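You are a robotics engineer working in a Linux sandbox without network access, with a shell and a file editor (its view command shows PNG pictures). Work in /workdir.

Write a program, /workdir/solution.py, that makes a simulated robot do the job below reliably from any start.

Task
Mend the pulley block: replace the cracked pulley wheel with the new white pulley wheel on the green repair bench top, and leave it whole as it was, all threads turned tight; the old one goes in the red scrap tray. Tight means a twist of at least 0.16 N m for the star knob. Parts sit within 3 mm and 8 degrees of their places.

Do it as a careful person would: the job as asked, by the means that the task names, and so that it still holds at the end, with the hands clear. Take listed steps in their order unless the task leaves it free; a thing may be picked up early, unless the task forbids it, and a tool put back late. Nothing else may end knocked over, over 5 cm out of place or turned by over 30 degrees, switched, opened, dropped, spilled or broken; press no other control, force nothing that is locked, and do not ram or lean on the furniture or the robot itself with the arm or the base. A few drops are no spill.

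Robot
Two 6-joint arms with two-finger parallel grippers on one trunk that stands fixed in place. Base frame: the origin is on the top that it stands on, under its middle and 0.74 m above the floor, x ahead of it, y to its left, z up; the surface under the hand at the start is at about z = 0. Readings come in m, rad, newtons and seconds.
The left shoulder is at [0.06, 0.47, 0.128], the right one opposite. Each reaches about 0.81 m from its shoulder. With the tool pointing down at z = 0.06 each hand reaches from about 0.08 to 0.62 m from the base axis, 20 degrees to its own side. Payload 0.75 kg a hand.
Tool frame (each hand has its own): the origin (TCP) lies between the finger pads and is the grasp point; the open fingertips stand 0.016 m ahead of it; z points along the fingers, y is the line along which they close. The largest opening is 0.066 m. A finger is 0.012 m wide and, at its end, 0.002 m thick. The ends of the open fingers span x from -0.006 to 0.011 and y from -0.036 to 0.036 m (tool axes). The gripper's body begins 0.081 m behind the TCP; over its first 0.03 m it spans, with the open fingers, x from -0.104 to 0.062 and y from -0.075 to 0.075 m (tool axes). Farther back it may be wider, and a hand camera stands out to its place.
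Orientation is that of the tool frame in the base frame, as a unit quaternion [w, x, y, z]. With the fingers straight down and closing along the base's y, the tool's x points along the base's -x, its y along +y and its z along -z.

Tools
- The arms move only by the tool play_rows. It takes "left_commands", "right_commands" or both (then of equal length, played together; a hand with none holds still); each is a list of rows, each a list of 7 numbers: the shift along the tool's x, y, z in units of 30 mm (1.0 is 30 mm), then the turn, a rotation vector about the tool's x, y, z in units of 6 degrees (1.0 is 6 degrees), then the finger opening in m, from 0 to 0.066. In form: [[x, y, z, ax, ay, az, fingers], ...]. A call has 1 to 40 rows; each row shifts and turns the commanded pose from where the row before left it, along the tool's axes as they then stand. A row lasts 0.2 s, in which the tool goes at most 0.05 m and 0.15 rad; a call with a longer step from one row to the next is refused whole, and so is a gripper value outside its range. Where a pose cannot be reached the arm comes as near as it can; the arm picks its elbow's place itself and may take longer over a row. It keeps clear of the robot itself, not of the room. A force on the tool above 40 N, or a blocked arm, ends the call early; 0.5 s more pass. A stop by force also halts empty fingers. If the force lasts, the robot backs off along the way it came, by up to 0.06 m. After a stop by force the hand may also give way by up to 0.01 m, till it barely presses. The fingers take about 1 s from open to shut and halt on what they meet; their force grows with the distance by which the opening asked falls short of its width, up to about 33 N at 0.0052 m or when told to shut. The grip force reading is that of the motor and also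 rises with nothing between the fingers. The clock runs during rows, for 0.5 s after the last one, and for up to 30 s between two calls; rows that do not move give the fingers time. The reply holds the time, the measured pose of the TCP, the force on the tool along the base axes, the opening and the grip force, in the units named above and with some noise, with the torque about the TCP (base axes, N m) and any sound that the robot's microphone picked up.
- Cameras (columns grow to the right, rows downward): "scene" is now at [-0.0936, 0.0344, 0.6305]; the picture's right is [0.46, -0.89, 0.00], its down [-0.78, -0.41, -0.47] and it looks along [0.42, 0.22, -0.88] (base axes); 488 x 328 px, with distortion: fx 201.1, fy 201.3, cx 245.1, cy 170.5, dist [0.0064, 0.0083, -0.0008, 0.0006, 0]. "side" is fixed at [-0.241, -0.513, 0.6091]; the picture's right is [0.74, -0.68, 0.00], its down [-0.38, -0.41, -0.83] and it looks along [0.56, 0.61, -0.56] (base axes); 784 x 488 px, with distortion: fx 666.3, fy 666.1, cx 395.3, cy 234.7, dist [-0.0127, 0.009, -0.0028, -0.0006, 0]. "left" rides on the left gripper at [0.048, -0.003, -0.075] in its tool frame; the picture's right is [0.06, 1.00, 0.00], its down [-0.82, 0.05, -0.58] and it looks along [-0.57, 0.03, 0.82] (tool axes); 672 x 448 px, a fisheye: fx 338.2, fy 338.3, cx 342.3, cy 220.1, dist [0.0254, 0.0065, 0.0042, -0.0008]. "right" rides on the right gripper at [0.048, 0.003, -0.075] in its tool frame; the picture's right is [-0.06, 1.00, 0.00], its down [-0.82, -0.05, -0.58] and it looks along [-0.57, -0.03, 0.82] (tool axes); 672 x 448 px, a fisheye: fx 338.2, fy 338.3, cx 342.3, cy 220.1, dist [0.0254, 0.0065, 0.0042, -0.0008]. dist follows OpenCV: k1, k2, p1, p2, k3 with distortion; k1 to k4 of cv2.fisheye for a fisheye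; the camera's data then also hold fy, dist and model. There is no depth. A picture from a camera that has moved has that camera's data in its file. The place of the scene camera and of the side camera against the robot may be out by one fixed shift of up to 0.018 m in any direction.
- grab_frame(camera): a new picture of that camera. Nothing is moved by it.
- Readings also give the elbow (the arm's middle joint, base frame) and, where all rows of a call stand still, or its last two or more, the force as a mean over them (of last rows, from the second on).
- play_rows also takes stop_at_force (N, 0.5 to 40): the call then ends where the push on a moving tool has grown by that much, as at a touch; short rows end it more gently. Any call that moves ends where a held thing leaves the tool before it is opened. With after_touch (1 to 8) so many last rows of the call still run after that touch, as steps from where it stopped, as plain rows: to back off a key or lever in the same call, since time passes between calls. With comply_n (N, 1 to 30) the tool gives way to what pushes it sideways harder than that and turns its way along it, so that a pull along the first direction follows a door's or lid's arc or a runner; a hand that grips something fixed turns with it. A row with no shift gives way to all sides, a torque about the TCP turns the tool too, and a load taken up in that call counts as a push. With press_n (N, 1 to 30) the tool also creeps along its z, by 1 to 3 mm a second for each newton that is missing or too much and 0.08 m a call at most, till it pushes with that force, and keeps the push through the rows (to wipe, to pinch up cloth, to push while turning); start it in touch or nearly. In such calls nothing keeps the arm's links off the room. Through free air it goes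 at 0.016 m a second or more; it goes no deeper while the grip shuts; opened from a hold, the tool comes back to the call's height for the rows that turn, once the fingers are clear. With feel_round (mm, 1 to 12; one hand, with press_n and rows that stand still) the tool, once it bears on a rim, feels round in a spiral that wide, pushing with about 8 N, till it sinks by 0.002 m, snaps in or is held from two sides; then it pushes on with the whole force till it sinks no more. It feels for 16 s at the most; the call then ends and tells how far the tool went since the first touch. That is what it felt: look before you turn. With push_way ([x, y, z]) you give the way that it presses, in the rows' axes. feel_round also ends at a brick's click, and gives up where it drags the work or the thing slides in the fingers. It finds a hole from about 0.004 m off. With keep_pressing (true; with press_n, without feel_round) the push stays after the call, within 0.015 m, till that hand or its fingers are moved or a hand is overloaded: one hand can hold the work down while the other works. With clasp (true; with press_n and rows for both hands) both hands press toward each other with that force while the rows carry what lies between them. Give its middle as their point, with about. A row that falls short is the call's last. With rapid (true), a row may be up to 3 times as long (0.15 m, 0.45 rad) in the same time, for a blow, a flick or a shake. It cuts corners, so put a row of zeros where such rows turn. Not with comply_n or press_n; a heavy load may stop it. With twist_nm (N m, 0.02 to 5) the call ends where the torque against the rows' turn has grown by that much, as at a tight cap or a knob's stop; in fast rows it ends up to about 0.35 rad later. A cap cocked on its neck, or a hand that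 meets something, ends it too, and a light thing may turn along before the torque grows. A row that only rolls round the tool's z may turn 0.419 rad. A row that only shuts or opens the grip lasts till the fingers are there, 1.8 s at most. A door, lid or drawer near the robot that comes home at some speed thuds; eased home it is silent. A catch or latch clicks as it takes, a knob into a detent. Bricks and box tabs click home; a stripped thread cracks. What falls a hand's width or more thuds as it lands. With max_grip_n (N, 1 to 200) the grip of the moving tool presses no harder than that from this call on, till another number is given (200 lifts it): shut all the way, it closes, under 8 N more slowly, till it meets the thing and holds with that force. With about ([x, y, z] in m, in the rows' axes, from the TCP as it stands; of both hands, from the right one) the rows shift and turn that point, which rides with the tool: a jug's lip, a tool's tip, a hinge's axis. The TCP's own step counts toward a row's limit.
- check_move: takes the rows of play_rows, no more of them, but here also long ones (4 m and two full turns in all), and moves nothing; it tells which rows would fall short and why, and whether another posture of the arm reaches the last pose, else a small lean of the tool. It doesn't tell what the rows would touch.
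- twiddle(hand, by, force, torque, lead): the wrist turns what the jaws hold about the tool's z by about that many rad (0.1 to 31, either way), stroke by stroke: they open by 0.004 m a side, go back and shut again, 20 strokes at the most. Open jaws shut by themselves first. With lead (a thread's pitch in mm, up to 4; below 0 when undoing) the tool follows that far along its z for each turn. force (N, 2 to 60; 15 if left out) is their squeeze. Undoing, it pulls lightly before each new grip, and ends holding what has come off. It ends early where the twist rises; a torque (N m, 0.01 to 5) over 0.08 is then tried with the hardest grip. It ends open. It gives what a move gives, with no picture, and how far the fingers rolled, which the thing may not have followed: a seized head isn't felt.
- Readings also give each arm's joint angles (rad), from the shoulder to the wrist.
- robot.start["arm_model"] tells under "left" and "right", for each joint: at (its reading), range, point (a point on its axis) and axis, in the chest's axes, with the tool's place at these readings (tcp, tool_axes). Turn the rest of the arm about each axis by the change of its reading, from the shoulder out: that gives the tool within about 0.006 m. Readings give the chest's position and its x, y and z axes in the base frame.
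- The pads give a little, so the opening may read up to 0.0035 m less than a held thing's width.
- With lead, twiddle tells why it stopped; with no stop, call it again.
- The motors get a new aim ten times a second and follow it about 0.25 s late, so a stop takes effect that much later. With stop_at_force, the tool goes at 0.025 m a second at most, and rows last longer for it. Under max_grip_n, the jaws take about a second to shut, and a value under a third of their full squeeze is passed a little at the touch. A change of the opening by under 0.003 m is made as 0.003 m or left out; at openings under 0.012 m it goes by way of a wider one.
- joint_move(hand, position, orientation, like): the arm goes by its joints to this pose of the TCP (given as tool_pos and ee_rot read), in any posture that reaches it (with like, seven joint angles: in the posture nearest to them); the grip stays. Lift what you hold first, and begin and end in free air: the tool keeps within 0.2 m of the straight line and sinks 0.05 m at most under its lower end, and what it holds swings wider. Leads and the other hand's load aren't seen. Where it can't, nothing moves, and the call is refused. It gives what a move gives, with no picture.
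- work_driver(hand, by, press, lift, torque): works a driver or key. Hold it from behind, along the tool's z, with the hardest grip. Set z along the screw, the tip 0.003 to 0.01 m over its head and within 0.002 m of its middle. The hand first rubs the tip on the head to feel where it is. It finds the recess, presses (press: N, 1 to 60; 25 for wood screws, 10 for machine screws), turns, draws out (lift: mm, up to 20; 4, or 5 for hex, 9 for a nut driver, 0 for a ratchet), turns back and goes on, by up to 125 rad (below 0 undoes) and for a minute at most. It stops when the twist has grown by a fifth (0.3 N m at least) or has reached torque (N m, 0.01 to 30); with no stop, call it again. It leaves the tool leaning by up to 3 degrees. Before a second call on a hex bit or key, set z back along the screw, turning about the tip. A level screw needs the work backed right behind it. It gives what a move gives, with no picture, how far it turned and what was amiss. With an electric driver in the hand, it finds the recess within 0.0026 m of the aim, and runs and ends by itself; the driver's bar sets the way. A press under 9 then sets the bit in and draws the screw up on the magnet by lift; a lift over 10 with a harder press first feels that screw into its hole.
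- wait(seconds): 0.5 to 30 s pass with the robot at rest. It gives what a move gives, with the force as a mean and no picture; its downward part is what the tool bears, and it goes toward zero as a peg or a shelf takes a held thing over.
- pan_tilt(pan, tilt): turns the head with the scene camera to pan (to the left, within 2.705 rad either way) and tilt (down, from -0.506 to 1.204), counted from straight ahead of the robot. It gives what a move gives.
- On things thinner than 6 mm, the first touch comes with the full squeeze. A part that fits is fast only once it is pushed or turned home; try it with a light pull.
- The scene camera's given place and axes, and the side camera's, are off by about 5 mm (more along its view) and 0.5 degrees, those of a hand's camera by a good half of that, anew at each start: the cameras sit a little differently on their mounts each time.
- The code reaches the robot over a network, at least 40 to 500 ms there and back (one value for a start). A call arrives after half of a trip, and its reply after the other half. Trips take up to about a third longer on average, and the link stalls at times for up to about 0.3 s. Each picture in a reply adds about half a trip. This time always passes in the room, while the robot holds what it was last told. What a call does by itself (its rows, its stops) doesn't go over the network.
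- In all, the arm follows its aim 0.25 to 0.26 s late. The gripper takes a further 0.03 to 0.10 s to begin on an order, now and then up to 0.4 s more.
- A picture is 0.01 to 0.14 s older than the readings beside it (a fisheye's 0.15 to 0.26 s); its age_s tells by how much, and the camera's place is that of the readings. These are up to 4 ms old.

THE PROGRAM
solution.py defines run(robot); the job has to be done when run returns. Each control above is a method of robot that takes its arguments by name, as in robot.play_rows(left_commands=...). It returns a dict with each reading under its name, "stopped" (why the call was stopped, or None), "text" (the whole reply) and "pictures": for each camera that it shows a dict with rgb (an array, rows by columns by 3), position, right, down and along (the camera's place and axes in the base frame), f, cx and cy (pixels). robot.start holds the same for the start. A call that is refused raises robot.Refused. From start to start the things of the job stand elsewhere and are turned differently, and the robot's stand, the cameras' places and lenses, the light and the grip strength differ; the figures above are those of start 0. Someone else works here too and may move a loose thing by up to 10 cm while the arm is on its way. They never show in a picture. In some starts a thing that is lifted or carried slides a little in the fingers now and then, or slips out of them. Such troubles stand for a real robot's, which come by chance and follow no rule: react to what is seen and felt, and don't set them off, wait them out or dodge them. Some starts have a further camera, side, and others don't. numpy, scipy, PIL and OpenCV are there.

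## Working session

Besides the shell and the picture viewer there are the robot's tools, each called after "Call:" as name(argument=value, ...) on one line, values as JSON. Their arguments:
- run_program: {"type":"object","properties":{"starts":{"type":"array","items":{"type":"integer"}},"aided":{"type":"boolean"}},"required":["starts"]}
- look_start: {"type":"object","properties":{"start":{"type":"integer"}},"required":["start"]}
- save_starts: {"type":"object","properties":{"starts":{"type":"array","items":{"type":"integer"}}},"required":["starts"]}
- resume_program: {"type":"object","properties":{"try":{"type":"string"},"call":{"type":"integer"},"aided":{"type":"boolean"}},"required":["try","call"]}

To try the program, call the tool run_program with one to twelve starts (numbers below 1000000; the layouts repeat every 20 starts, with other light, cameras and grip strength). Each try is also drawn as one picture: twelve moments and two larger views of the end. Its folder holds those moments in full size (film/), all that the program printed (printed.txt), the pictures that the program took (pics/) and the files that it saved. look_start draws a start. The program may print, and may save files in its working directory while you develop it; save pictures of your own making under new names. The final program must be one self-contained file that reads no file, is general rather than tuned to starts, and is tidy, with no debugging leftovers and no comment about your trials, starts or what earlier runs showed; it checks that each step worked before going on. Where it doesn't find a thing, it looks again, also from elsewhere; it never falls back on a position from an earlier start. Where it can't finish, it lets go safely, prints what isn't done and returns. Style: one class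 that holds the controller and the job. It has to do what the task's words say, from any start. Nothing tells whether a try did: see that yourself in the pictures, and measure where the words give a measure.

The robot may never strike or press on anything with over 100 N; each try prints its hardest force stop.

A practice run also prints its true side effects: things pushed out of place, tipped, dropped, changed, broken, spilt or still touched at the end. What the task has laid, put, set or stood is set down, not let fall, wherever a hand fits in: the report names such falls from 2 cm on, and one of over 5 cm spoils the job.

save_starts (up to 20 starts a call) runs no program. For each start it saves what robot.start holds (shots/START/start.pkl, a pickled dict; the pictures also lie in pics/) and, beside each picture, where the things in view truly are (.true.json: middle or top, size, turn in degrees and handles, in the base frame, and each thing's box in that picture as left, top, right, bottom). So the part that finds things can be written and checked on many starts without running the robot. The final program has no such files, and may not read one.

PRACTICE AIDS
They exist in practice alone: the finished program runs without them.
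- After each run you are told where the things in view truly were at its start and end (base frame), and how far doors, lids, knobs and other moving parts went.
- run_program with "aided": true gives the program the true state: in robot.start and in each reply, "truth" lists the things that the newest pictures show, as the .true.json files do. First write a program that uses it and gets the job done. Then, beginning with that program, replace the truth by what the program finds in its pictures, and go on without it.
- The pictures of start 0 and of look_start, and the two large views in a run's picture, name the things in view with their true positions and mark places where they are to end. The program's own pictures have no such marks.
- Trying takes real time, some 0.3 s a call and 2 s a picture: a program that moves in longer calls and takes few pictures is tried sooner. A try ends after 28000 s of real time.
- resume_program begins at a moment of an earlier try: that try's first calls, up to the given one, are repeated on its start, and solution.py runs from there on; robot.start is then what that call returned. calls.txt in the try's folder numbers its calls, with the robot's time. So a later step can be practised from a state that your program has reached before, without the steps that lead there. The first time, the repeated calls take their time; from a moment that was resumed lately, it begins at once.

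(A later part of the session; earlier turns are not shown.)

```bash
cd /workdir && sed -n 1,420p solution.py
```

```text
"""Mends the pulley block: takes it apart, swaps the cracked wheel and builds it up again.

Lengths are in metres and angles in radians. The world frame is the block's own: its origin lies on the bench
under the block's middle, y runs along the block and z points up. Poses are 4x4 matrices.
"""
from contextlib import suppress
from types import SimpleNamespace

import cv2
import numpy as np
from numpy.linalg import inv, norm, solve
from scipy.ndimage import distance_transform_edt, gaussian_filter1d, maximum_filter1d
from scipy.spatial import KDTree
from scipy.spatial.transform import Rotation

JOINTS = [0, 1, 3, 4, 5, 6]
# How far a joint's command lies from its reading while the joint falls, and while it rises.
LEADS = np.array([[-3, -26, -15, -2, -3, -4], [3, -3, -2, 2, 3, 4]]) * 1e-3
OPEN = 0.066
TIP = 0.016
PAD_X = 0.004
AXLE_Y = 0.0431
AXLE_TOP = 0.082
TRAY_FLOOR = 0.004
LOBE = np.pi / 3
STROKE = 5 * LOBE
# The knobs' thread: advance for each radian, and the turn from catching to seating.
LEAD = 0.0015 / (2 * np.pi)
THREAD = 6.05 * 2 * np.pi
TIGHT = 0.3
# How far the hand can lean just above the bench.
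LEAN = 0.61
MAP_CELL, MAP_HALF = 0.006, 0.55
NUDGES = 0.0015 * np.array([(0, 0), (0, 1), (0, -1), (1, 0), (-1, 0)])
# Each material's colour, and how far it strays in yellowness, greenness and log brightness.
COLOURS = dict(
    bench=((95, 126, 110), (0.09, 0.075, 0.35)), lime=((145, 160, 24), (0.35, 0.2, 0.3)),
    cradle=((62, 62, 70), (0.12, 0.08, 0.15)), black=((52, 52, 56), (0.12, 0.08, 0.15)),
    white=((220, 220, 218), (0.1, 0.08, 0.09)), brown=((128, 108, 66), (0.14, 0.11, 0.2)),
    brass=((135, 107, 32), (0.25, 0.15, 0.3)), steel=((170, 170, 175), (0.12, 0.07, 0.2)),
    red=((185, 50, 50), (0.25, 0.35, 0.3)))
MATERIALS = list(COLOURS)
# The colours that a material may be taken for in light and shade.
GUISES = {**{material: {material} for material in MATERIALS}, 'black': {'black', 'cradle'},
          'cradle': {'black', 'cradle'}, 'white': {'white', 'steel'}, 'steel': {'black', 'cradle', 'steel', 'white'}}
# The colours of the glints and reflections on brass.
SHEEN = {'white', 'brown', 'lime'}


def pose(shift=(0, 0, 0), turn=(0, 0, 0)):
    T = np.eye(4)
    T[:3, :3] = cv2.Rodrigues(np.array(turn, float))[0]
    T[:3, 3] = shift
    return T


def twist(T):
    return np.r_[T[:3, 3], Rotation.from_matrix(T[:3, :3]).as_rotvec()]


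def apply(T, points):
    return points @ T[:3, :3].T + T[:3, 3]


def downward(place, yaw):
    """Pose of a tool that points straight down."""
    return pose(place, (0, 0, yaw)) @ np.diag([-1.0, 1, -1, 1])


def raised(T, height):
    return pose((0, 0, height)) @ T


def heading(T):
    """Yaw of a part, or of a tool that points down."""
    return np.arctan2(-T[0, 1], T[1, 1])


def wrapped(angle):
    return (angle + np.pi) % (2 * np.pi) - np.pi


def gap(A, B):
    """Shift and turn, along the world's axes, that take pose B to pose A."""
    return np.r_[A[:3, 3] - B[:3, 3], Rotation.from_matrix(A[:3, :3] @ B[:3, :3].T).as_rotvec()]


def jacobian(f, x, step=1e-6):
    r = f(x)
    return r, np.array([(f(x + e) - r) / step for e in np.eye(len(x)) * step]).T


def camera_pose(pic):
    T = pose(pic['position'])
    T[:3, :3] = Rotation.from_matrix(np.array([pic['right'], pic['down'], pic['along']]).T).as_matrix()
    return T


def project(pic, P):
    """Pixels of points given in the camera's frame."""
    d = pic['dist']
    if pic['model'] == 'fisheye':
        r = np.hypot(P[..., 0], P[..., 1]) + 1e-12
        t = np.arctan2(r, P[..., 2])
        t2 = t * t
        s = t * (1 + t2 * (d[0] + t2 * (d[1] + t2 * (d[2] + t2 * d[3])))) / r
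        x, y = P[..., 0] * s, P[..., 1] * s
    else:
        a, b = P[..., 0] / P[..., 2], P[..., 1] / P[..., 2]
        r2 = a * a + b * b
        s = 1 + r2 * (d[0] + r2 * (d[1] + r2 * d[4]))
        x = a * s + 2 * d[2] * a * b + d[3] * (r2 + 2 * a * a)
        y = b * s + d[2] * (r2 + 2 * b * b) + 2 * d[3] * a * b
    return np.stack([pic['f'] * x + pic['cx'], pic['fy'] * y + pic['cy']], -1)


def rays(pic, pixels):
    """Unit rays, in the camera's frame, through these pixels."""
    K = np.array([[pic['f'], 0, pic['cx']], [0, pic['fy'], pic['cy']], [0, 0, 1]])
    undo = cv2.fisheye.undistortPoints if pic['model'] == 'fisheye' else cv2.undistortPoints
    xy = undo(np.asarray(pixels, float).reshape(-1, 1, 2), K, np.array(pic['dist'], float)).reshape(-1, 2)
    D = np.c_[xy, np.ones(len(xy))]
    return D / norm(D, axis=1)[:, None]


def sample(image, pixels):
    grid = pixels.reshape(len(pixels), -1, 2).astype(np.float32)
    values = cv2.remap(image, grid, None, cv2.INTER_LINEAR, borderMode=cv2.BORDER_REPLICATE)
    return values.reshape(*pixels.shape[:-1], -1)


def tint(rgb):
    """Colour as yellowness, greenness and log brightness."""
    rgb = np.asarray(rgb, np.float32)
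    level = rgb.mean(-1) + 20
    return np.stack([(rgb[..., 1] - rgb[..., 2]) / level, (rgb[..., 1] - rgb[..., 0]) / level,
                     0.35 * np.log(level)], -1)


TINTS = tint([colour for colour, _ in COLOURS.values()])


def looks_like(pic, material):
    """The pixels that have this material's colour."""
    return (((pic['tint'] - TINTS[MATERIALS.index(material)]) / COLOURS[material][1]) ** 2).sum(-1) < 4.5


def taken_for(tints, materials):
    """Which of these tints lie nearer to one of these materials' than to any other's."""
    nearest = norm((tints[..., None, :] - TINTS) / [0.2, 0.1, 0.2], axis=-1).argmin(-1)
    return np.isin(MATERIALS, list(materials))[nearest]


def opened(mask, size):
    """A mask without what is narrower than this."""
    return cv2.morphologyEx(mask.astype(np.uint8), cv2.MORPH_OPEN, np.ones((size, size))) > 0


def widened(mask, size):
    return cv2.dilate(mask.astype(np.uint8), np.ones((size, size))) > 0


def balanced(pic):
    """The picture with its colour cast and exposure evened out on the bench's green."""
    rgb = pic['rgb'].astype(np.float32)
    green = (abs(tint(cv2.blur(rgb, (3, 3)))[..., :2] - [0.12, 0.27]) < [0.2, 0.14]).all(-1)
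    if green.mean() > 0.03:
        rgb *= COLOURS['bench'][0] / np.median(rgb[green], 0)
    smooth = cv2.GaussianBlur(np.sqrt(rgb), (0, 0), 1.3)
    slopes = np.dstack([cv2.Sobel(smooth, -1, 1, 0, scale=1 / 8), cv2.Sobel(smooth, -1, 0, 1, scale=1 / 8)])
    return dict(pic, rgb=rgb, tint=tint(cv2.GaussianBlur(rgb, (0, 0), 0.7)), slopes=slopes)


def viewed(pic, camera, hidden, solids):
    """A picture with its camera's pose, the pixels that the robot hides, and the solids that stand in the way."""
    return SimpleNamespace(pic=pic, camera=camera, hidden=hidden, solids=solids)


def solid(kind, a, b, z0, z1, material, at=(0, 0, 0), edges=True, hole=0.0, bulge=0.0):
    """A box of half sides a and b, a cylinder of radius a, or a star whose six lobes stand out from radius a
    by b; from height z0 to z1. A flat one stands for an edge, which may be rounded with the radius bulge."""
    return SimpleNamespace(kind=kind, a=a, b=b, z0=z0, z1=z1, material=MATERIALS.index(material), T=pose(at),
                           edges=edges, hole=hole, bulge=bulge)


def placed(T, solids):
    return [SimpleNamespace(**{**vars(s), 'T': T @ s.T}) for s in solids]


def rings(material, *circles, at=(0, 0, 0)):
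    """Round edges, each given by its radius and height."""
    return [solid('cyl', radius, 0, z, z, material, at) for radius, z in circles]


def grown(s, margin):
    return SimpleNamespace(**{**vars(s), 'a': s.a + margin, 'b': s.b + margin * (s.kind == 'box')})


def wheel_shape(material):
    return rings(material, (0.0295, 0.0013), (0.0294, 0.0165), (0.0111, 0.0177), (0.0086, 0.0177)) + [
        solid('cyl', 0.029, 0, 0.0013, 0.0023, material, edges=False),
        solid('cyl', 0.023, 0, 0.002, 0.016, material, edges=False),
        solid('cyl', 0.0111, 0, 0.016, 0.0175, 'steel', edges=False, hole=0.005),
        solid('cyl', 0.0292, 0, 0.0155, 0.0164, material, edges=False, hole=0.0125)]


def collar_shape(material, radius):
    return rings(material, (radius, 0.0003), (radius - 0.0004, 0.008), (0.0061, 0.008)) + [
        solid('cyl', radius - 0.0004, 0, 0, 0.0079, material, edges=False, hole=0.0061)]


SHAPES = dict(
    knob=[*rings('black', (0.0105, 0)), solid('cyl', 0.0105, 0, 0, 0.014, 'black'),
          solid('star', 0.0195, 0.0013, 0.0202, 0.0202, 'black', bulge=0.0105),
          solid('star', 0.0169, 0.0013, 0.0272, 0.0272, 'black'),
          solid('star', 0.0165, 0.0013, 0.014, 0.027, 'black', edges=False),
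          solid('star', 0.0188, 0.0013, 0.0182, 0.0212, 'black', edges=False)],
    cover=[solid('cyl', 0.0061, 0, 0.008, 0.008, 'lime', (x, 0, 0)) for x in (-AXLE_Y, AXLE_Y)]
    + [solid('box', 0.09, 0.016, 0.0002, 0.008, 'lime')],
    washer=collar_shape('steel', 0.013), spacer=collar_shape('brass', 0.01),
    wheel=wheel_shape('white'), cracked=wheel_shape('brown'),
    tray=[solid('box', 0.0625, 0.0625, 0.032, 0.032, 'red'),
          solid('box', 0.06, 0.06, 0, TRAY_FLOOR, 'red', edges=False)]
    + [solid('box', a, b, 0, 0.0318, 'red', (x, y, 0), False) for k in (-0.061, 0.061)
       for a, b, x, y in ((0.0015, 0.0625, k, 0), (0.0625, 0.0015, 0, k))],
    plate=[solid('box', 0.0179, 0.0899, 0.018, 0.0196, 'lime')])
CRADLE = [solid('box', 0.0302, 0.1022, 0, 0.0116, 'cradle'), solid('box', 0.0265, 0.0985, 0.0116, 0.018, 'cradle')]
for _end in (-1, 1):
    CRADLE += [solid('box', 0.0112, 0.0093, 0, 0.0047, 'cradle', (0, 0.115 * _end, 0)),
               solid('cyl', 0.0045, 0, 0.0047, 0.006, 'white', (0, 0.115 * _end, 0), False)]
    SHAPES['plate'] += [solid('cyl', 0.004, 0, 0.02, 0.054, 'steel', (0, 0.081 * _end, 0), False),
                        solid('cyl', 0.01, 0, 0.02, 0.028, 'brass', (0, AXLE_Y * _end, 0), False),
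                        solid('cyl', 0.0049, 0, 0.028, 0.081, 'steel', (0, AXLE_Y * _end, 0)),
                        *rings('steel', (0.0041, AXLE_TOP), (0.005, 0.0811), at=(0, AXLE_Y * _end, 0))]
FACES = {kind: solids[-1] for kind, solids in SHAPES.items()}
FACES['knob'] = solid('star', 0.019, 0.0013, 0, 0.026, 'black')
FACES['tray'] = solid('box', 0.0625, 0.0625, 0, 0.026, 'red')
# Plain bodies for the parts' silhouettes from any side; the last solid of each is the widest.
BODIES = {kind: [SimpleNamespace(**{**vars(face), 'z0': 0, 'hole': 0})] for kind, face in FACES.items()}
BODIES['knob'] = [solid('cyl', radius, 0, z0, z1, 'black')
                  for radius, z0, z1 in ((0.0105, 0, 0.014), (0.0175, 0.014, 0.027), (0.0197, 0.0165, 0.024))]
# The tilts, in degrees, at which a part comes to rest on a level face.
RESTS = {**dict.fromkeys(FACES, (0, 90)), 'knob': (0, 61, 90, 180), 'tray': (0,)}
FINGERTIPS = [solid('box', 0.0052, OPEN / 2, TIP, TIP, 'black', (PAD_X, 0, 0))]
YAW_SEARCH = dict(knob=(LOBE / 2, 0.075), cover=(0.06, 0.012), tray=(0.06, 0.02))


def grip_on(opening, width, height=0.018, offset=PAD_X, symmetry=np.pi / 12):
    """How a part is taken: across its own y, the TCP this high over its foot and this far off its axis."""
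    return SimpleNamespace(opening=opening, width=width, symmetry=symmetry,
                           tool=downward((0, 0, height), 0) @ pose((-offset, 0, 0)))


GRIPS = dict(knob=grip_on(0.05, 0.0347, 0.024, 0, np.pi / 3), washer=grip_on(0.042, 0.0252, 0.0185),
             cover=grip_on(0.048, 0.0312, symmetry=np.pi), spacer=grip_on(0.036, 0.0192),
             wheel=grip_on(OPEN, 0.0562), cracked=grip_on(OPEN, 0.0562))


def cast(solids, origin, D):
    """Distance to, and index of, the first solid on each ray; index -1 is the bench."""
    with np.errstate(all='ignore'):
        best = np.where(D[:, 2] < 0, -origin[2] / D[:, 2], 9.0)
        who = np.full(len(D), -1)
        for i, s in enumerate(solids):
            o, d = (origin - s.T[:3, 3]) @ s.T[:3, :3], D @ s.T[:3, :3]
            slabs = [(2, s.z0, s.z1)] + ([(0, -s.a, s.a), (1, -s.b, s.b)] if s.kind == 'box' else [])
            near, far = -np.inf, np.inf
            for k, low, high in slabs:
                t0, t1 = (low - o[k]) / d[:, k], (high - o[k]) / d[:, k]
                near, far = np.maximum(near, np.minimum(t0, t1)), np.minimum(far, np.maximum(t0, t1))
            if s.kind == 'star':
                levels = (np.linspace(s.z0, s.z1, 4)[:, None] - o[2]) / d[:, 2]
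                near = np.where(covers(s, o + levels[..., None] * d), levels, np.inf).min(0)
                far = near + 1e-4
            elif s.kind == 'cyl':
                A, B = d[:, 0] ** 2 + d[:, 1] ** 2, d[:, :2] @ o[:2]
                root = np.sqrt(B * B - A * (o[:2] @ o[:2] - s.a ** 2))
                near, far = np.maximum(near, (-B - root) / A), np.minimum(far, (-B + root) / A)
            hit = (near < far) & (near > 0) & (near < best)
            best = np.where(hit, near, best)
            who[hit] = i
    return best, who


def shadow(pic, camera, solids):
    """The pixels that these solids cover."""
    rows, columns = pic['rgb'].shape[:2]
    grid = np.mgrid[1.5:rows:4, 1.5:columns:4][::-1]
    who = cast(solids, camera[:3, 3], rays(pic, grid.reshape(2, -1).T) @ camera[:3, :3].T)[1]
    return np.kron(who.reshape(grid.shape[1:]) >= 0, np.ones((4, 4), bool))[:rows, :columns]


def outline(s, eye, step=0.0015):
    """Points on a solid's edges as seen from the eye, and the edges' directions there: a box's twelve edges
    but the short ones, the rim of a flat round solid, or the two sides of a tall one."""
    o = (eye - s.T[:3, 3]) @ s.T[:3, :3]
    if s.kind != 'box' and s.z0 == s.z1:
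        angle = np.linspace(0, 2 * np.pi, max(30, int(6.28 * s.a / step)), endpoint=False)
        slope = np.arctan((s.a - o[0] * np.cos(angle) - o[1] * np.sin(angle)) / (o[2] - s.z1)).clip(-0.7, 0.7)
        radius, z = s.a + s.bulge * (np.cos(slope) - 1), s.z1 + s.bulge * np.sin(slope)
        rim, ahead = (np.c_[(radius + s.b * np.cos(6 * t))[:, None] * np.c_[np.cos(t), np.sin(t)], z]
                      for t in (angle, angle + 1e-4))
        return apply(s.T, rim), (ahead - rim) / norm(ahead - rim, axis=1)[:, None] @ s.T[:3, :3].T
    if s.kind == 'box':
        corners = np.array([(-1, -1), (1, -1), (1, 1), (-1, 1)]) * [s.a, s.b]
        lines = [((*corners[k - 1], z), (*corners[k], z)) for k in range(4) for z in {s.z0, s.z1}]
    else:
        sides = np.arctan2(o[1], o[0]) + np.array([-1, 1]) * np.arccos(min(s.a / np.hypot(*o[:2]), 1))
        corners, lines = s.a * np.c_[np.cos(sides), np.sin(sides)], []
    lines += [((*c, s.z0), (*c, s.z1)) for c in corners if s.z1 - s.z0 > 0.005]
    points, tangents = [], []
    for start, end in np.array(lines):
        length = norm(end - start)
        along = np.linspace(0.002, length - 0.002, max(2, int(length / (1.3 * step))))[:, None]
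        points.append(start + along * (end - start) / length)
        tangents.append(np.tile((end - start) / length, (len(along), 1)))
    return apply(s.T, np.vstack(points)), np.vstack(tangents) @ s.T[:3, :3].T


def normals(pic, camera, points, tangents):
    """Pixels of edge points, and the edges' normals in the picture."""
    into = inv(camera)
    pixels = project(pic, apply(into, points))
    along = project(pic, apply(into, points + 1e-4 * tangents)) - pixels
    return pixels, along[:, ::-1] * [1, -1] / (norm(along, axis=1)[:, None] + 1e-12)


def profiles(pic, pixels, normal, offsets):
    """The picture's colours across edge points."""
    across = pixels[:, None, None] + offsets[None, :, None, None] * normal[:, None, None]
    along = np.array([-1.5, 0, 1.5])[None, None, :, None] * (normal[:, ::-1] * [1, -1])[:, None, None]
    return sample(pic['rgb'].astype(np.float32), across + along).mean(2)


def refine_edge(colours, offsets, index):
    """Offset of the steepest colour step near each index, and whether there is one."""
    row = np.arange(len(index))
    step = colours[row, index + 5] - colours[row, index - 5]
    slope = gaussian_filter1d(np.einsum('nsk,nk->ns', colours, step), 1.5, axis=1, order=1)
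    peak = np.where(abs(np.arange(len(offsets)) - index[:, None]) <= 4, slope, -1e9).argmax(1)
    a, b, c = slope[row, peak - 1], slope[row, peak], slope[row, peak + 1]
    return offsets[peak] + 0.25 * (a - c) / np.minimum(a - 2 * b + c, -1e-6), (b >= a) & (b >= c)


def match_edges(pic, camera, solids, wanted, reach, hidden):
    """Finds in the picture the visible edges of the solids with the wanted indices."""
    eye = camera[:3, 3]
    found = [(*outline(solids[i], eye), i) for i in wanted if solids[i].edges]
    points, tangents = np.vstack([f[0] for f in found]), np.vstack([f[1] for f in found])
    owner = np.concatenate([np.full(len(f[0]), f[2]) for f in found])
    pixels, normal = normals(pic, camera, points, tangents)
    keep = inside(pixels, hidden)
    if keep.sum() < 8:
        return None
    points, owner, pixels, normal = points[keep], owner[keep], pixels[keep], normal[keep]
    beside = pixels + np.array([-2.5, -0.3, 0.3, 2.5])[:, None, None] * normal
    depth, who = (v.reshape(4, -1) for v in cast(solids, eye, rays(pic, beside) @ camera[:3, :3].T))
    material = np.array([s.material for s in solids] + [0])[who]
    distance = norm(points - eye, axis=1)
    keep = ((who[1:3] == owner) & (abs(depth[1:3] - distance) < 0.003)).any(0) & (depth[1:3].min(0) > distance - 0.003)
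    keep &= (material[0] == material[1]) & (material[1] != material[2]) & (material[2] == material[3])
    if keep.sum() < 8:
        return None
    points, pixels, normal = points[keep], pixels[keep], normal[keep]
    before, after = TINTS[material[1, keep]][:, None], TINTS[material[2, keep]][:, None]
    offsets = np.arange(-reach - 4, reach + 4.01, 0.5)
    colours = profiles(pic, pixels, normal, offsets)
    tints, step = tint(colours), after - before
    rise = 7 * gaussian_filter1d((tints * step).sum(2) / (step * step).sum(2), 2.0, axis=1, order=1)
    odd = sum(norm((np.roll(tints, k, 1) - t) * [1, 1, 0.5], axis=2) for k, t in ((6, before), (-6, after)))
    score = np.minimum(rise, 0.8) * np.exp(-0.5 * (offsets / (reach + 1)) ** 2 - (odd / 0.9) ** 2) + 1e-3 * rise
    score[:, :8] = score[:, -8:] = -1
    offset, good = refine_edge(colours, offsets, score.argmax(1))
    good &= score.max(1) > 0.12
    return SimpleNamespace(points=points[good], normal=normal[good], tried=len(points),
                           pixels=(pixels + offset[:, None] * normal)[good])


def misfit(pic, camera, points, edges):
    return ((project(pic, apply(inv(camera), points)) - edges.pixels) * edges.normal).sum(1)


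def robust_step(residuals, x, prior, scale):
    """Gauss-Newton steps on edge residuals; gives the parameters, their information and the residuals."""
    for _ in range(4):
        r, J = jacobian(residuals, x)
        weight = 1.3 / (1 + (r / scale) ** 2)
        information = J.T @ (J * weight[:, None])
        x = x - solve(information + prior, J.T @ (weight * r) + prior @ x)
    return x, information, residuals(x)


def inside(pixels, hidden):
    """Which pixels lie in the picture and are not hidden."""
    size = np.array(hidden.shape[::-1])
    column, row = np.moveaxis(pixels.clip(0, size - 1).astype(int), -1, 0)
    return ((pixels > 4) & (pixels < size - 5)).all(-1) & ~hidden[row, column]


def rims(own, others, eye):
    """The points on the edges of these solids that the eye can see, and the edges' directions there."""
    points, tangents = map(np.vstack, zip(*(outline(s, eye) for s in own if s.edges)))
    distance = norm(points - eye, axis=1)
    seen = cast(own + others, eye, (points - eye) / distance[:, None])[0] > distance - 0.0008
    return points[seen], tangents[seen]


def edge_scores(view, solids, T, poses):
    """How much of their outline the solids show in the picture at each of these poses near T."""
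    points, tangents = rims(solids, placed(inv(T), view.solids), apply(inv(T), view.camera[:3, 3]))
    if len(points) < 10:
        return np.zeros(len(poses))
    step = 1 + len(points) // 120
    into = inv(view.camera) @ poses
    pixels, ahead = (project(view.pic, np.einsum('gjk,nk->gnj', into[:, :3, :3], p[::step]) + into[:, None, :3, 3])
                     for p in (points, points + 1e-4 * tangents))
    along = (ahead - pixels) / (norm(ahead - pixels, axis=-1, keepdims=True) + 1e-12)
    slopes = np.stack([sample(view.pic['slopes'][..., k:k + 3], pixels) for k in (0, 3)], -1)
    across, lengthwise = (norm(np.einsum('gnck,gnk->gnc', slopes, way), axis=-1)
                          for way in (along[..., ::-1] * [1, -1], along))
```

View /workdir/runs/045_start154/film.png

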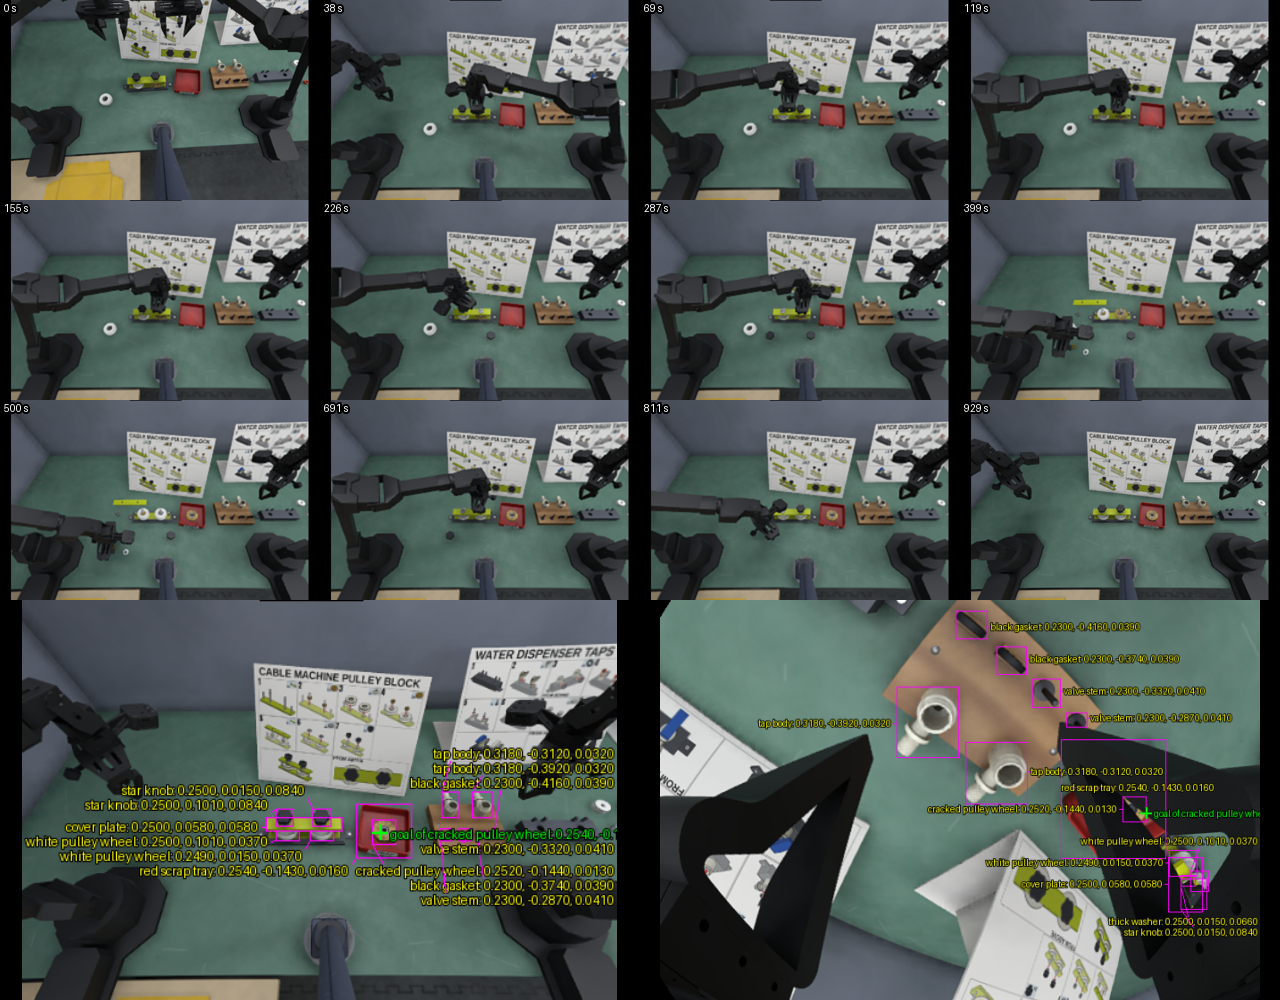

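```bash
cd /workdir && for s in 150 151 152 153 154 155 156 157 158 159; do echo "== $s"; cat runs/045_start$s/printed.txt | head -20; done; ls runs/045_start154/film
```

```text
== 150
== 151
== 152
== 153
== 154
Trying again, because a knob sits askew in the fingers.
== 155
== 156
== 157
Trying again, because a knob sits askew in the fingers.
== 158
== 159
00_0s.png
01_38s.png
02_69s.png
03_119s.png
04_155s.png
05_226s.png
06_287s.png
07_399s.png
08_500s.png
09_691s.png
10_811s.png
11_929s.png
```

Call:
run_program(starts=[280,281,282,283,284,285,286,287,288,289])

```text
start 280: the program ran to its end; ended at 855 s after 376 calls; force stops 0; side effects: none; picture: runs/046_start280/film.png
truly, at the start (base frame, m): white pulley wheel middle [0.25, 0.101, 0.037], turned -90.0 degrees; white pulley wheel middle [0.175, 0.279, 0.009], turned 71.0 degrees; cover plate middle [0.25, 0.058, 0.058], turned -90.0 degrees; thick washer middle [0.25, 0.101, 0.066], turned -90.0 degrees; thick washer middle [0.25, 0.015, 0.066], turned -90.0 degrees; star knob middle [0.25, 0.101, 0.084], turned -90.0 degrees; star knob middle [0.25, 0.015, 0.084], turned -90.0 degrees; cracked pulley wheel middle [0.25, 0.015, 0.037], turned -90.0 degrees; red scrap tray top [0.174, -0.145, 0.004], turned -79.0 degrees; pulley leaflet middle [0.513, -0.055, 0.133], turned -86.0 degrees; axle plate middle [0.25, 0.058, 0.047], turned -90.0 degrees; red scrap tray middle [0.174, -0.145, 0.016], turned -79.0 degrees; tap body middle [0.318, -0.312, 0.032], turned -90.0 degrees; valve stem middle [0.23, -0.287, 0.041], turned -90.0 degrees; valve stem middle [0.23, -0.332, 0.041], turned -90.0 degrees; black gasket middle [0.23, -0.374, 0.039], turned -90.0 degrees
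truly, at the end (base frame, m): white pulley wheel middle [0.25, 0.101, 0.037], turned -90.0 degrees; white pulley wheel middle [0.25, 0.014, 0.037], turned 41.0 degrees; cover plate middle [0.25, 0.058, 0.058], turned -90.0 degrees; thick washer middle [0.25, 0.101, 0.066], turned -106.0 degrees; thick washer middle [0.25, 0.015, 0.066], turned -135.0 degrees; star knob middle [0.25, 0.101, 0.084], turned -31.0 degrees; star knob middle [0.25, 0.015, 0.084], turned 146.0 degrees; cracked pulley wheel middle [0.174, -0.146, 0.013], turned -105.0 degrees; red scrap tray top [0.174, -0.144, 0.004], turned -79.0 degrees; black gasket middle [0.23, -0.374, 0.039], turned -90.0 degrees; black gasket middle [0.23, -0.416, 0.039], turned -90.0 degrees; tap body middle [0.318, -0.392, 0.032], turned -90.0 degrees; valve stem middle [0.23, -0.332, 0.041], turned -90.0 degrees; tap body middle [0.318, -0.312, 0.032], turned -90.0 degrees; valve stem middle [0.23, -0.287, 0.041], turned -90.0 degrees; red scrap tray middle [0.174, -0.144, 0.016], turned -79.0 degrees

start 281: the program ran to its end; ended at 920 s after 468 calls; force stops 0; side effects: none; picture: runs/046_start281/film.png
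truly, at the start (base frame, m): white pulley wheel middle [0.25, 0.1, 0.037], turned -90.0 degrees; white pulley wheel middle [0.351, 0.064, 0.009], turned 30.0 degrees; cover plate middle [0.25, 0.057, 0.058], turned -90.0 degrees; thick washer middle [0.25, 0.1, 0.066], turned -90.0 degrees; thick washer middle [0.25, 0.014, 0.066], turned -90.0 degrees; star knob middle [0.25, 0.1, 0.084], turned -90.0 degrees; star knob middle [0.25, 0.014, 0.084], turned -90.0 degrees; cracked pulley wheel middle [0.25, 0.015, 0.037], turned -90.0 degrees; red scrap tray top [0.135, -0.131, 0.004], turned -85.0 degrees; axle plate middle [0.25, 0.057, 0.047], turned -90.0 degrees; tap body middle [0.318, -0.312, 0.032], turned -90.0 degrees; valve stem middle [0.23, -0.288, 0.041], turned -90.0 degrees; pulley leaflet middle [0.559, -0.046, 0.133], turned -76.0 degrees; red scrap tray middle [0.135, -0.131, 0.016], turned -85.0 degrees; valve stem middle [0.23, -0.333, 0.041], turned -90.0 degrees; black gasket middle [0.23, -0.374, 0.039], turned -90.0 degrees
truly, at the end (base frame, m): white pulley wheel middle [0.25, 0.101, 0.037], turned -90.0 degrees; white pulley wheel middle [0.249, 0.015, 0.037], turned -35.0 degrees; cover plate middle [0.25, 0.058, 0.058], turned -90.0 degrees; thick washer middle [0.25, 0.101, 0.066], turned -104.0 degrees; thick washer middle [0.25, 0.015, 0.066], turned -60.0 degrees; star knob middle [0.25, 0.101, 0.084], turned 97.0 degrees; star knob middle [0.25, 0.015, 0.084], turned 155.0 degrees; cracked pulley wheel middle [0.134, -0.133, 0.013], turned -105.0 degrees; red scrap tray top [0.135, -0.131, 0.004], turned -85.0 degrees; black gasket middle [0.23, -0.374, 0.039], turned -90.0 degrees; black gasket middle [0.23, -0.416, 0.039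], turned -90.0 degrees; tap body middle [0.318, -0.392, 0.032], turned -90.0 degrees; valve stem middle [0.23, -0.333, 0.041], turned -90.0 degrees; tap body middle [0.318, -0.312, 0.032], turned -90.0 degrees; valve stem middle [0.23, -0.288, 0.041], turned -90.0 degrees; red scrap tray middle [0.135, -0.131, 0.016], turned -85.0 degrees
Trying again, because the cover slipped out of the fingers.
Trying again, because the new wheel slipped out of the fingers.
Trying again, because a knob sits askew in the fingers.
Trying again, because a knob sits askew in the fingers.

start 282: the program ran to its end; ended at 746 s after 393 calls; force stops 0; side effects: none; picture: runs/046_start282/film.png
truly, at the start (base frame, m): white pulley wheel middle [0.25, 0.1, 0.037], turned -90.0 degrees; white pulley wheel middle [0.154, 0.154, 0.009], turned 176.0 degrees; cover plate middle [0.25, 0.057, 0.058], turned -90.0 degrees; thick washer middle [0.25, 0.1, 0.066], turned -90.0 degrees; thick washer middle [0.25, 0.014, 0.066], turned -90.0 degrees; star knob middle [0.25, 0.1, 0.084], turned -90.0 degrees; star knob middle [0.25, 0.014, 0.084], turned -90.0 degrees; cracked pulley wheel middle [0.25, 0.015, 0.037], turned -90.0 degrees; red scrap tray top [0.134, -0.154, 0.004], turned -87.0 degrees; axle plate middle [0.25, 0.057, 0.047], turned -90.0 degrees; tap body middle [0.318, -0.312, 0.032], turned -90.0 degrees; valve stem middle [0.23, -0.288, 0.041], turned -90.0 degrees; pulley leaflet middle [0.543, 0.145, 0.133], turned -86.0 degrees; valve stem middle [0.23, -0.333, 0.041], turned -90.0 degrees; red scrap tray middle [0.134, -0.154, 0.016], turned -87.0 degrees; black gasket middle [0.23, -0.374, 0.039], turned -90.0 degrees
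truly, at the end (base frame, m): white pulley wheel middle [0.251, 0.101, 0.037], turned -90.0 degrees; white pulley wheel middle [0.25, 0.015, 0.037], turned 145.0 degrees; cover plate middle [0.251, 0.059, 0.058], turned -90.0 degrees; thick washer middle [0.251, 0.101, 0.066], turned -107.0 degrees; thick washer middle [0.25, 0.015, 0.066], turned -89.0 degrees; star knob middle [0.25, 0.101, 0.084], turned 93.0 degrees; star knob middle [0.25, 0.015, 0.084], turned 149.0 degrees; cracked pulley wheel middle [0.135, -0.158, 0.013], turned -105.0 degrees; red scrap tray top [0.134, -0.154, 0.004], turned -87.0 degrees; black gasket middle [0.23, -0.374, 0.039], turned -90.0 degrees; black gasket middle [0.23, -0.416, 0.039], turned -90.0 degrees; tap body middle [0.318, -0.392, 0.032], turned -90.0 degrees; valve stem middle [0.23, -0.333, 0.041], turned -90.0 degrees; tap body middle [0.318, -0.312, 0.032], turned -90.0 degrees; valve stem middle [0.23, -0.288, 0.041], turned -90.0 degrees; red scrap tray middle [0.134, -0.154, 0.016], turned -87.0 degrees
truly, parts that move: yellow welcome box lid flap turns from 90 (shut) to 0 (open) degrees: 0 at the start, 0 to 0 on the way, 0 at the end

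start 283: the program ran to its end; ended at 760 s after 373 calls; force stops 0; side effects: none; picture: runs/046_start283/film.png
truly, at the start (base frame, m): white pulley wheel middle [0.25, 0.1, 0.037], turned -90.0 degrees; white pulley wheel middle [0.368, 0.028, 0.009], turned 66.0 degrees; cover plate middle [0.25, 0.057, 0.058], turned -90.0 degrees; thick washer middle [0.25, 0.1, 0.066], turned -90.0 degrees; thick washer middle [0.25, 0.014, 0.066], turned -90.0 degrees; star knob middle [0.25, 0.1, 0.084], turned -90.0 degrees; star knob middle [0.25, 0.014, 0.084], turned -90.0 degrees; cracked pulley wheel middle [0.25, 0.015, 0.037], turned -90.0 degrees; red scrap tray top [0.343, -0.144, 0.004], turned -75.0 degrees; red scrap tray middle [0.343, -0.144, 0.016], turned -75.0 degrees; axle plate middle [0.25, 0.057, 0.047], turned -90.0 degrees; pulley leaflet middle [0.556, -0.073, 0.133], turned -97.0 degrees; tap body middle [0.318, -0.312, 0.032], turned -90.0 degrees; valve stem middle [0.23, -0.288, 0.041], turned -90.0 degrees; valve stem middle [0.23, -0.333, 0.041], turned -90.0 degrees; black gasket middle [0.23, -0.374, 0.039], turned -90.0 degrees
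truly, at the end (base frame, m): white pulley wheel middle [0.25, 0.101, 0.037], turned -90.0 degrees; white pulley wheel middle [0.249, 0.015, 0.037], turned 50.0 degrees; cover plate middle [0.25, 0.058, 0.058], turned -90.0 degrees; thick washer middle [0.251, 0.101, 0.066], turned -135.0 degrees; thick washer middle [0.25, 0.015, 0.066], turned -120.0 degrees; star knob middle [0.25, 0.101, 0.084], turned 149.0 degrees; star knob middle [0.25, 0.015, 0.084], turned -93.0 degrees; cracked pulley wheel middle [0.34, -0.144, 0.013], turned -135.0 degrees; red scrap tray top [0.343, -0.144, 0.004], turned -75.0 degrees; black gasket middle [0.23, -0.416, 0.039], turned -90.0 degrees; black gasket middle [0.23, -0.374, 0.039], turned -90.0 degrees; tap body middle [0.318, -0.392, 0.032], turned -90.0 degrees; valve stem middle [0.23, -0.333, 0.041], turned -90.0 degrees; tap body middle [0.318, -0.312, 0.032], turned -90.0 degrees; valve stem middle [0.23, -0.288, 0.041], turned -90.0 degrees; red scrap tray middle [0.343, -0.144, 0.016], turned -75.0 degrees

start 284: the program ran to its end; ended at 869 s after 489 calls; force stops 0; side effects: none; picture: runs/046_start284/film.png
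truly, at the start (base frame, m): white pulley wheel middle [0.25, 0.051, 0.037], turned -90.0 degrees; white pulley wheel middle [0.231, 0.201, 0.009], turned -165.0 degrees; cover plate middle [0.25, 0.008, 0.058], turned -90.0 degrees; thick washer middle [0.25, 0.051, 0.066], turned -90.0 degrees; thick washer middle [0.25, -0.035, 0.066], turned -90.0 degrees; star knob middle [0.25, 0.051, 0.084], turned -90.0 degrees; star knob middle [0.25, -0.035, 0.084], turned -90.0 degrees; cracked pulley wheel middle [0.25, -0.035, 0.037], turned -90.0 degrees; red scrap tray top [0.32, -0.211, 0.004], turned -119.0 degrees; red scrap tray middle [0.32, -0.211, 0.016], turned -119.0 degrees; axle plate middle [0.25, 0.008, 0.047], turned -90.0 degrees; valve stem middle [0.23, -0.337, 0.041], turned -90.0 degrees; tap body middle [0.318, -0.362, 0.032], turned -90.0 degrees; valve stem middle [0.23, -0.382, 0.041], turned -90.0 degrees; pulley leaflet middle [0.622, 0.016, 0.133], turned -89.0 degrees; black gasket middle [0.23, -0.424, 0.039], turned -90.0 degrees
truly, at the end (base frame, m): brass spacer middle [0.25, 0.051, 0.05], turned -90.0 degrees; white pulley wheel middle [0.25, 0.051, 0.037], turned -90.0 degrees; brass spacer middle [0.25, -0.035, 0.024], turned -90.0 degrees; brass spacer middle [0.251, -0.035, 0.05], turned -138.0 degrees; white pulley wheel middle [0.251, -0.035, 0.037], turned -91.0 degrees; cover plate middle [0.251, 0.008, 0.058], turned -90.0 degrees; thick washer middle [0.251, 0.05, 0.066], turned 75.0 degrees; thick washer middle [0.251, -0.036, 0.066], turned -90.0 degrees; star knob middle [0.366, -0.022, 0.014], turned -30.0 degrees; star knob middle [0.149, -0.095, 0.014], turned -60.0 degrees; cracked pulley wheel middle [0.322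, -0.21, 0.013], turned -136.0 degrees; red scrap tray top [0.32, -0.211, 0.004], turned -119.0 degrees; black gasket middle [0.23, -0.424, 0.039], turned -90.0 degrees; valve stem middle [0.23, -0.382, 0.041], turned -90.0 degrees; tap body middle [0.318, -0.362, 0.032], turned -90.0 degrees; valve stem middle [0.23, -0.337, 0.041], turned -90.0 degrees
truly, parts that move: yellow welcome box lid flap turns from 90 (shut) to 0 (open) degrees: 0 at the start, 0 to 0 on the way, 0 at the end
Trying again, because a place is out of reach of the right arm.
Trying again, because a place is out of reach of the right arm.
Trying again, because a place is out of reach of the right arm.
Trying again, because a place is out of reach of the right arm.
Trying again, because a place is out of reach of the right arm.
Trying again, because a place is out of reach of the right arm.
Trying again, because a place is out of reach of the right arm.
Trying again, because a place is out of reach of the right arm.
Stopped, because that went wrong eight times. Not done: fit the knob, fit the knob.

start 285: the program ran to its end; ended at 926 s after 402 calls; force stops 0; side effects: none; picture: runs/046_start285/film.png
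truly, at the start (base frame, m): white pulley wheel middle [0.25, 0.101, 0.037], turned -90.0 degrees; white pulley wheel middle [0.085, 0.223, 0.009], turned 138.0 degrees; cover plate middle [0.25, 0.058, 0.058], turned -90.0 degrees; thick washer middle [0.25, 0.101, 0.066], turned -90.0 degrees; thick washer middle [0.25, 0.015, 0.066], turned -90.0 degrees; star knob middle [0.25, 0.101, 0.084], turned -90.0 degrees; star knob middle [0.25, 0.015, 0.084], turned -90.0 degrees; cracked pulley wheel middle [0.25, 0.015, 0.037], turned -90.0 degrees; red scrap tray top [0.22, -0.137, 0.004], turned -97.0 degrees; pulley leaflet middle [0.478, 0.07, 0.133], turned -80.0 degrees; axle plate middle [0.25, 0.058, 0.047], turned -90.0 degrees; red scrap tray middle [0.22, -0.137, 0.016], turned -97.0 degrees; tap body middle [0.318, -0.312, 0.032], turned -90.0 degrees; valve stem middle [0.23, -0.287, 0.041], turned -90.0 degrees; valve stem middle [0.23, -0.332, 0.041], turned -90.0 degrees; black gasket middle [0.23, -0.374, 0.039], turned -90.0 degrees
truly, at the end (base frame, m): white pulley wheel middle [0.25, 0.1, 0.037], turned -90.0 degrees; white pulley wheel middle [0.25, 0.014, 0.037], turned 135.0 degrees; cover plate middle [0.25, 0.058, 0.058], turned -90.0 degrees; thick washer middle [0.251, 0.101, 0.066], turned -89.0 degrees; thick washer middle [0.25, 0.015, 0.066], turned -75.0 degrees; star knob middle [0.25, 0.101, 0.084], turned 153.0 degrees; star knob middle [0.25, 0.015, 0.084], turned 90.0 degrees; cracked pulley wheel middle [0.218, -0.136, 0.013], turned -121.0 degrees; red scrap tray top [0.22, -0.137, 0.004], turned -97.0 degrees; black gasket middle [0.23, -0.374, 0.039], turned -90.0 degrees; black gasket middle [0.23, -0.416, 0.039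], turned -90.0 degrees; tap body middle [0.318, -0.392, 0.032], turned -90.0 degrees; valve stem middle [0.23, -0.332, 0.041], turned -90.0 degrees; tap body middle [0.318, -0.312, 0.032], turned -90.0 degrees; valve stem middle [0.23, -0.287, 0.041], turned -90.0 degrees; red scrap tray middle [0.22, -0.137, 0.016], turned -97.0 degrees
Trying again, because a knob sits askew in the fingers.

start 286: the program ran to its end; ended at 762 s after 385 calls; force stops 0; side effects: none; picture: runs/046_start286/film.png
truly, at the start (base frame, m): white pulley wheel middle [0.25, 0.1, 0.037], turned -90.0 degrees; white pulley wheel middle [0.338, 0.063, 0.009], turned 82.0 degrees; cover plate middle [0.25, 0.057, 0.058], turned -90.0 degrees; thick washer middle [0.25, 0.1, 0.066], turned -90.0 degrees; thick washer middle [0.25, 0.014, 0.066], turned -90.0 degrees; star knob middle [0.25, 0.1, 0.084], turned -90.0 degrees; star knob middle [0.25, 0.014, 0.084], turned -90.0 degrees; cracked pulley wheel middle [0.25, 0.015, 0.037], turned -90.0 degrees; red scrap tray top [0.381, -0.168, 0.004], turned -90.0 degrees; red scrap tray middle [0.381, -0.168, 0.016], turned -90.0 degrees; pulley leaflet middle [0.541, 0.13, 0.133], turned -88.0 degrees; tap body middle [0.318, -0.312, 0.032], turned -90.0 degrees; valve stem middle [0.23, -0.288, 0.041], turned -90.0 degrees; axle plate middle [0.25, 0.057, 0.047], turned -90.0 degrees; valve stem middle [0.23, -0.333, 0.041], turned -90.0 degrees; black gasket middle [0.23, -0.374, 0.039], turned -90.0 degrees
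truly, at the end (base frame, m): white pulley wheel middle [0.25, 0.101, 0.037], turned -90.0 degrees; white pulley wheel middle [0.25, 0.014, 0.037], turned 51.0 degrees; cover plate middle [0.25, 0.057, 0.058], turned -91.0 degrees; thick washer middle [0.251, 0.1, 0.066], turned -90.0 degrees; thick washer middle [0.25, 0.015, 0.066], turned -120.0 degrees; star knob middle [0.25, 0.101, 0.084], turned 152.0 degrees; star knob middle [0.25, 0.015, 0.084], turned -88.0 degrees; cracked pulley wheel middle [0.38, -0.168, 0.013], turned -135.0 degrees; red scrap tray top [0.382, -0.168, 0.004], turned -90.0 degrees; black gasket middle [0.23, -0.374, 0.039], turned -90.0 degrees; black gasket middle [0.23, -0.416, 0.039], turned -90.0 degrees; tap body middle [0.318, -0.392, 0.032], turned -90.0 degrees; valve stem middle [0.23, -0.333, 0.041], turned -90.0 degrees; tap body middle [0.318, -0.312, 0.032], turned -90.0 degrees; valve stem middle [0.23, -0.288, 0.041], turned -90.0 degrees; red scrap tray middle [0.382, -0.168, 0.016], turned -90.0 degrees
truly, parts that move: yellow welcome box lid flap turns from 90 (shut) to 0 (open) degrees: 0 at the start, 0 to 0 on the way, 0 at the end

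start 287: the program ran to its end; ended at 829 s after 407 calls; force stops 0; side effects: none; picture: runs/046_start287/film.png
truly, at the start (base frame, m): white pulley wheel middle [0.25, 0.101, 0.037], turned -90.0 degrees; white pulley wheel middle [0.239, 0.262, 0.009], turned -50.0 degrees; cover plate middle [0.25, 0.058, 0.058], turned -90.0 degrees; thick washer middle [0.25, 0.101, 0.066], turned -90.0 degrees; thick washer middle [0.25, 0.015, 0.066], turned -90.0 degrees; star knob middle [0.25, 0.101, 0.084], turned -90.0 degrees; star knob middle [0.25, 0.015, 0.084], turned -90.0 degrees; cracked pulley wheel middle [0.25, 0.015, 0.037], turned -90.0 degrees; red scrap tray top [0.347, -0.186, 0.004], turned -114.0 degrees; axle plate middle [0.25, 0.058, 0.047], turned -90.0 degrees; red scrap tray middle [0.347, -0.186, 0.016], turned -114.0 degrees; pulley leaflet middle [0.517, 0.189, 0.133], turned -94.0 degrees; tap body middle [0.318, -0.312, 0.032], turned -90.0 degrees; valve stem middle [0.23, -0.287, 0.041], turned -90.0 degrees; valve stem middle [0.23, -0.332, 0.041], turned -90.0 degrees; black gasket middle [0.23, -0.374, 0.039], turned -90.0 degrees
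truly, at the end (base frame, m): white pulley wheel middle [0.25, 0.101, 0.037], turned -91.0 degrees; white pulley wheel middle [0.25, 0.015, 0.037], turned -92.0 degrees; cover plate middle [0.25, 0.058, 0.058], turned -90.0 degrees; thick washer middle [0.25, 0.101, 0.066], turned -105.0 degrees; thick washer middle [0.25, 0.015, 0.066], turned -91.0 degrees; star knob middle [0.25, 0.101, 0.084], turned -32.0 degrees; star knob middle [0.25, 0.015, 0.084], turned -33.0 degrees; cracked pulley wheel middle [0.345, -0.187, 0.013], turned -135.0 degrees; red scrap tray top [0.347, -0.186, 0.004], turned -114.0 degrees; black gasket middle [0.23, -0.416, 0.039], turned -90.0 degrees; black gasket middle [0.23, -0.374, 0.039], turned -90.0 degrees; tap body middle [0.318, -0.392, 0.032], turned -90.0 degrees; valve stem middle [0.23, -0.332, 0.041], turned -90.0 degrees; tap body middle [0.318, -0.312, 0.032], turned -90.0 degrees; valve stem middle [0.23, -0.287, 0.041], turned -90.0 degrees; red scrap tray middle [0.347, -0.186, 0.016], turned -114.0 degrees
truly, parts that move: yellow welcome box lid flap turns from 90 (shut) to 0 (open) degrees: 0 at the start, 0 to 0 on the way, 0 at the end
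Trying again, because a knob sits askew in the fingers.

start 288: the program ran to its end; ended at 832 s after 387 calls; force stops 0; side effects: none; picture: runs/046_start288/film.png
truly, at the start (base frame, m): white pulley wheel middle [0.25, 0.151, 0.037], turned -90.0 degrees; white pulley wheel middle [0.287, 0.356, 0.009], turned 81.0 degrees; cover plate middle [0.25, 0.108, 0.058], turned -90.0 degrees; thick washer middle [0.25, 0.151, 0.066], turned -90.0 degrees; thick washer middle [0.25, 0.065, 0.066], turned -90.0 degrees; star knob middle [0.25, 0.151, 0.084], turned -90.0 degrees; star knob middle [0.25, 0.065, 0.084], turned -90.0 degrees; cracked pulley wheel middle [0.25, 0.065, 0.037], turned -90.0 degrees; red scrap tray top [0.149, -0.088, 0.004], turned -117.0 degrees; axle plate middle [0.25, 0.108, 0.047], turned -90.0 degrees; red scrap tray middle [0.149, -0.088, 0.016], turned -117.0 degrees; pulley leaflet middle [0.544, 0.09, 0.133], turned -91.0 degrees; valve stem middle [0.23, -0.237, 0.041], turned -90.0 degrees; tap body middle [0.318, -0.262, 0.032], turned -90.0 degrees; valve stem middle [0.23, -0.282, 0.041], turned -90.0 degrees; black gasket middle [0.23, -0.324, 0.039], turned -90.0 degrees
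truly, at the end (base frame, m): white pulley wheel middle [0.25, 0.151, 0.037], turned -90.0 degrees; white pulley wheel middle [0.25, 0.064, 0.037], turned 21.0 degrees; cover plate middle [0.25, 0.108, 0.058], turned -90.0 degrees; thick washer middle [0.25, 0.15, 0.066], turned -135.0 degrees; thick washer middle [0.25, 0.065, 0.066], turned -75.0 degrees; star knob middle [0.25, 0.151, 0.084], turned 156.0 degrees; star knob middle [0.25, 0.065, 0.084], turned 153.0 degrees; cracked pulley wheel middle [0.147, -0.085, 0.013], turned -75.0 degrees; red scrap tray top [0.149, -0.087, 0.004], turned -117.0 degrees; black gasket middle [0.23, -0.366, 0.039], turned -90.0 degrees; black gasket middle [0.23, -0.324, 0.039], turned -90.0 degrees; tap body middle [0.318, -0.342, 0.032], turned -90.0 degrees; valve stem middle [0.23, -0.282, 0.041], turned -90.0 degrees; tap body middle [0.318, -0.262, 0.032], turned -90.0 degrees; valve stem middle [0.23, -0.237, 0.041], turned -90.0 degrees; axle plate middle [0.25, 0.108, 0.047], turned -90.0 degrees

start 289: the program ran to its end; ended at 843 s after 391 calls; force stops 0; side effects: none; picture: runs/046_start289/film.png
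truly, at the start (base frame, m): white pulley wheel middle [0.25, 0.1, 0.037], turned -90.0 degrees; white pulley wheel middle [0.114, 0.335, 0.009], turned -32.0 degrees; cover plate middle [0.25, 0.057, 0.058], turned -90.0 degrees; thick washer middle [0.25, 0.1, 0.066], turned -90.0 degrees; thick washer middle [0.25, 0.014, 0.066], turned -90.0 degrees; star knob middle [0.25, 0.1, 0.084], turned -90.0 degrees; star knob middle [0.25, 0.014, 0.084], turned -90.0 degrees; cracked pulley wheel middle [0.25, 0.015, 0.037], turned -90.0 degrees; red scrap tray top [0.169, -0.146, 0.004], turned -105.0 degrees; pulley leaflet middle [0.499, 0.063, 0.133], turned -100.0 degrees; axle plate middle [0.25, 0.057, 0.047], turned -90.0 degrees; red scrap tray middle [0.169, -0.146, 0.016], turned -105.0 degrees; valve stem middle [0.23, -0.288, 0.041], turned -90.0 degrees; tap body middle [0.318, -0.312, 0.032], turned -90.0 degrees; valve stem middle [0.23, -0.333, 0.041], turned -90.0 degrees; black gasket middle [0.23, -0.374, 0.039], turned -90.0 degrees
truly, at the end (base frame, m): white pulley wheel middle [0.25, 0.101, 0.037], turned -90.0 degrees; white pulley wheel middle [0.25, 0.014, 0.037], turned -42.0 degrees; cover plate middle [0.25, 0.057, 0.058], turned -90.0 degrees; thick washer middle [0.25, 0.1, 0.066], turned -90.0 degrees; thick washer middle [0.25, 0.015, 0.066], turned -90.0 degrees; star knob middle [0.25, 0.101, 0.084], turned 91.0 degrees; star knob middle [0.25, 0.015, 0.084], turned -158.0 degrees; cracked pulley wheel middle [0.168, -0.149, 0.013], turned -105.0 degrees; red scrap tray top [0.169, -0.146, 0.004], turned -105.0 degrees; black gasket middle [0.23, -0.374, 0.039], turned -90.0 degrees; black gasket middle [0.23, -0.416,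 0.039], turned -90.0 degrees; tap body middle [0.318, -0.392, 0.032], turned -90.0 degrees; valve stem middle [0.23, -0.333, 0.041], turned -90.0 degrees; tap body middle [0.318, -0.312, 0.032], turned -90.0 degrees; valve stem middle [0.23, -0.288, 0.041], turned -90.0 degrees; red scrap tray middle [0.169, -0.146, 0.016], turned -105.0 degrees
truly, parts that move: yellow welcome box lid flap turns from 90 (shut) to 0 (open) degrees: 0 at the start, 0 to 0 on the way, 0 at the end
```

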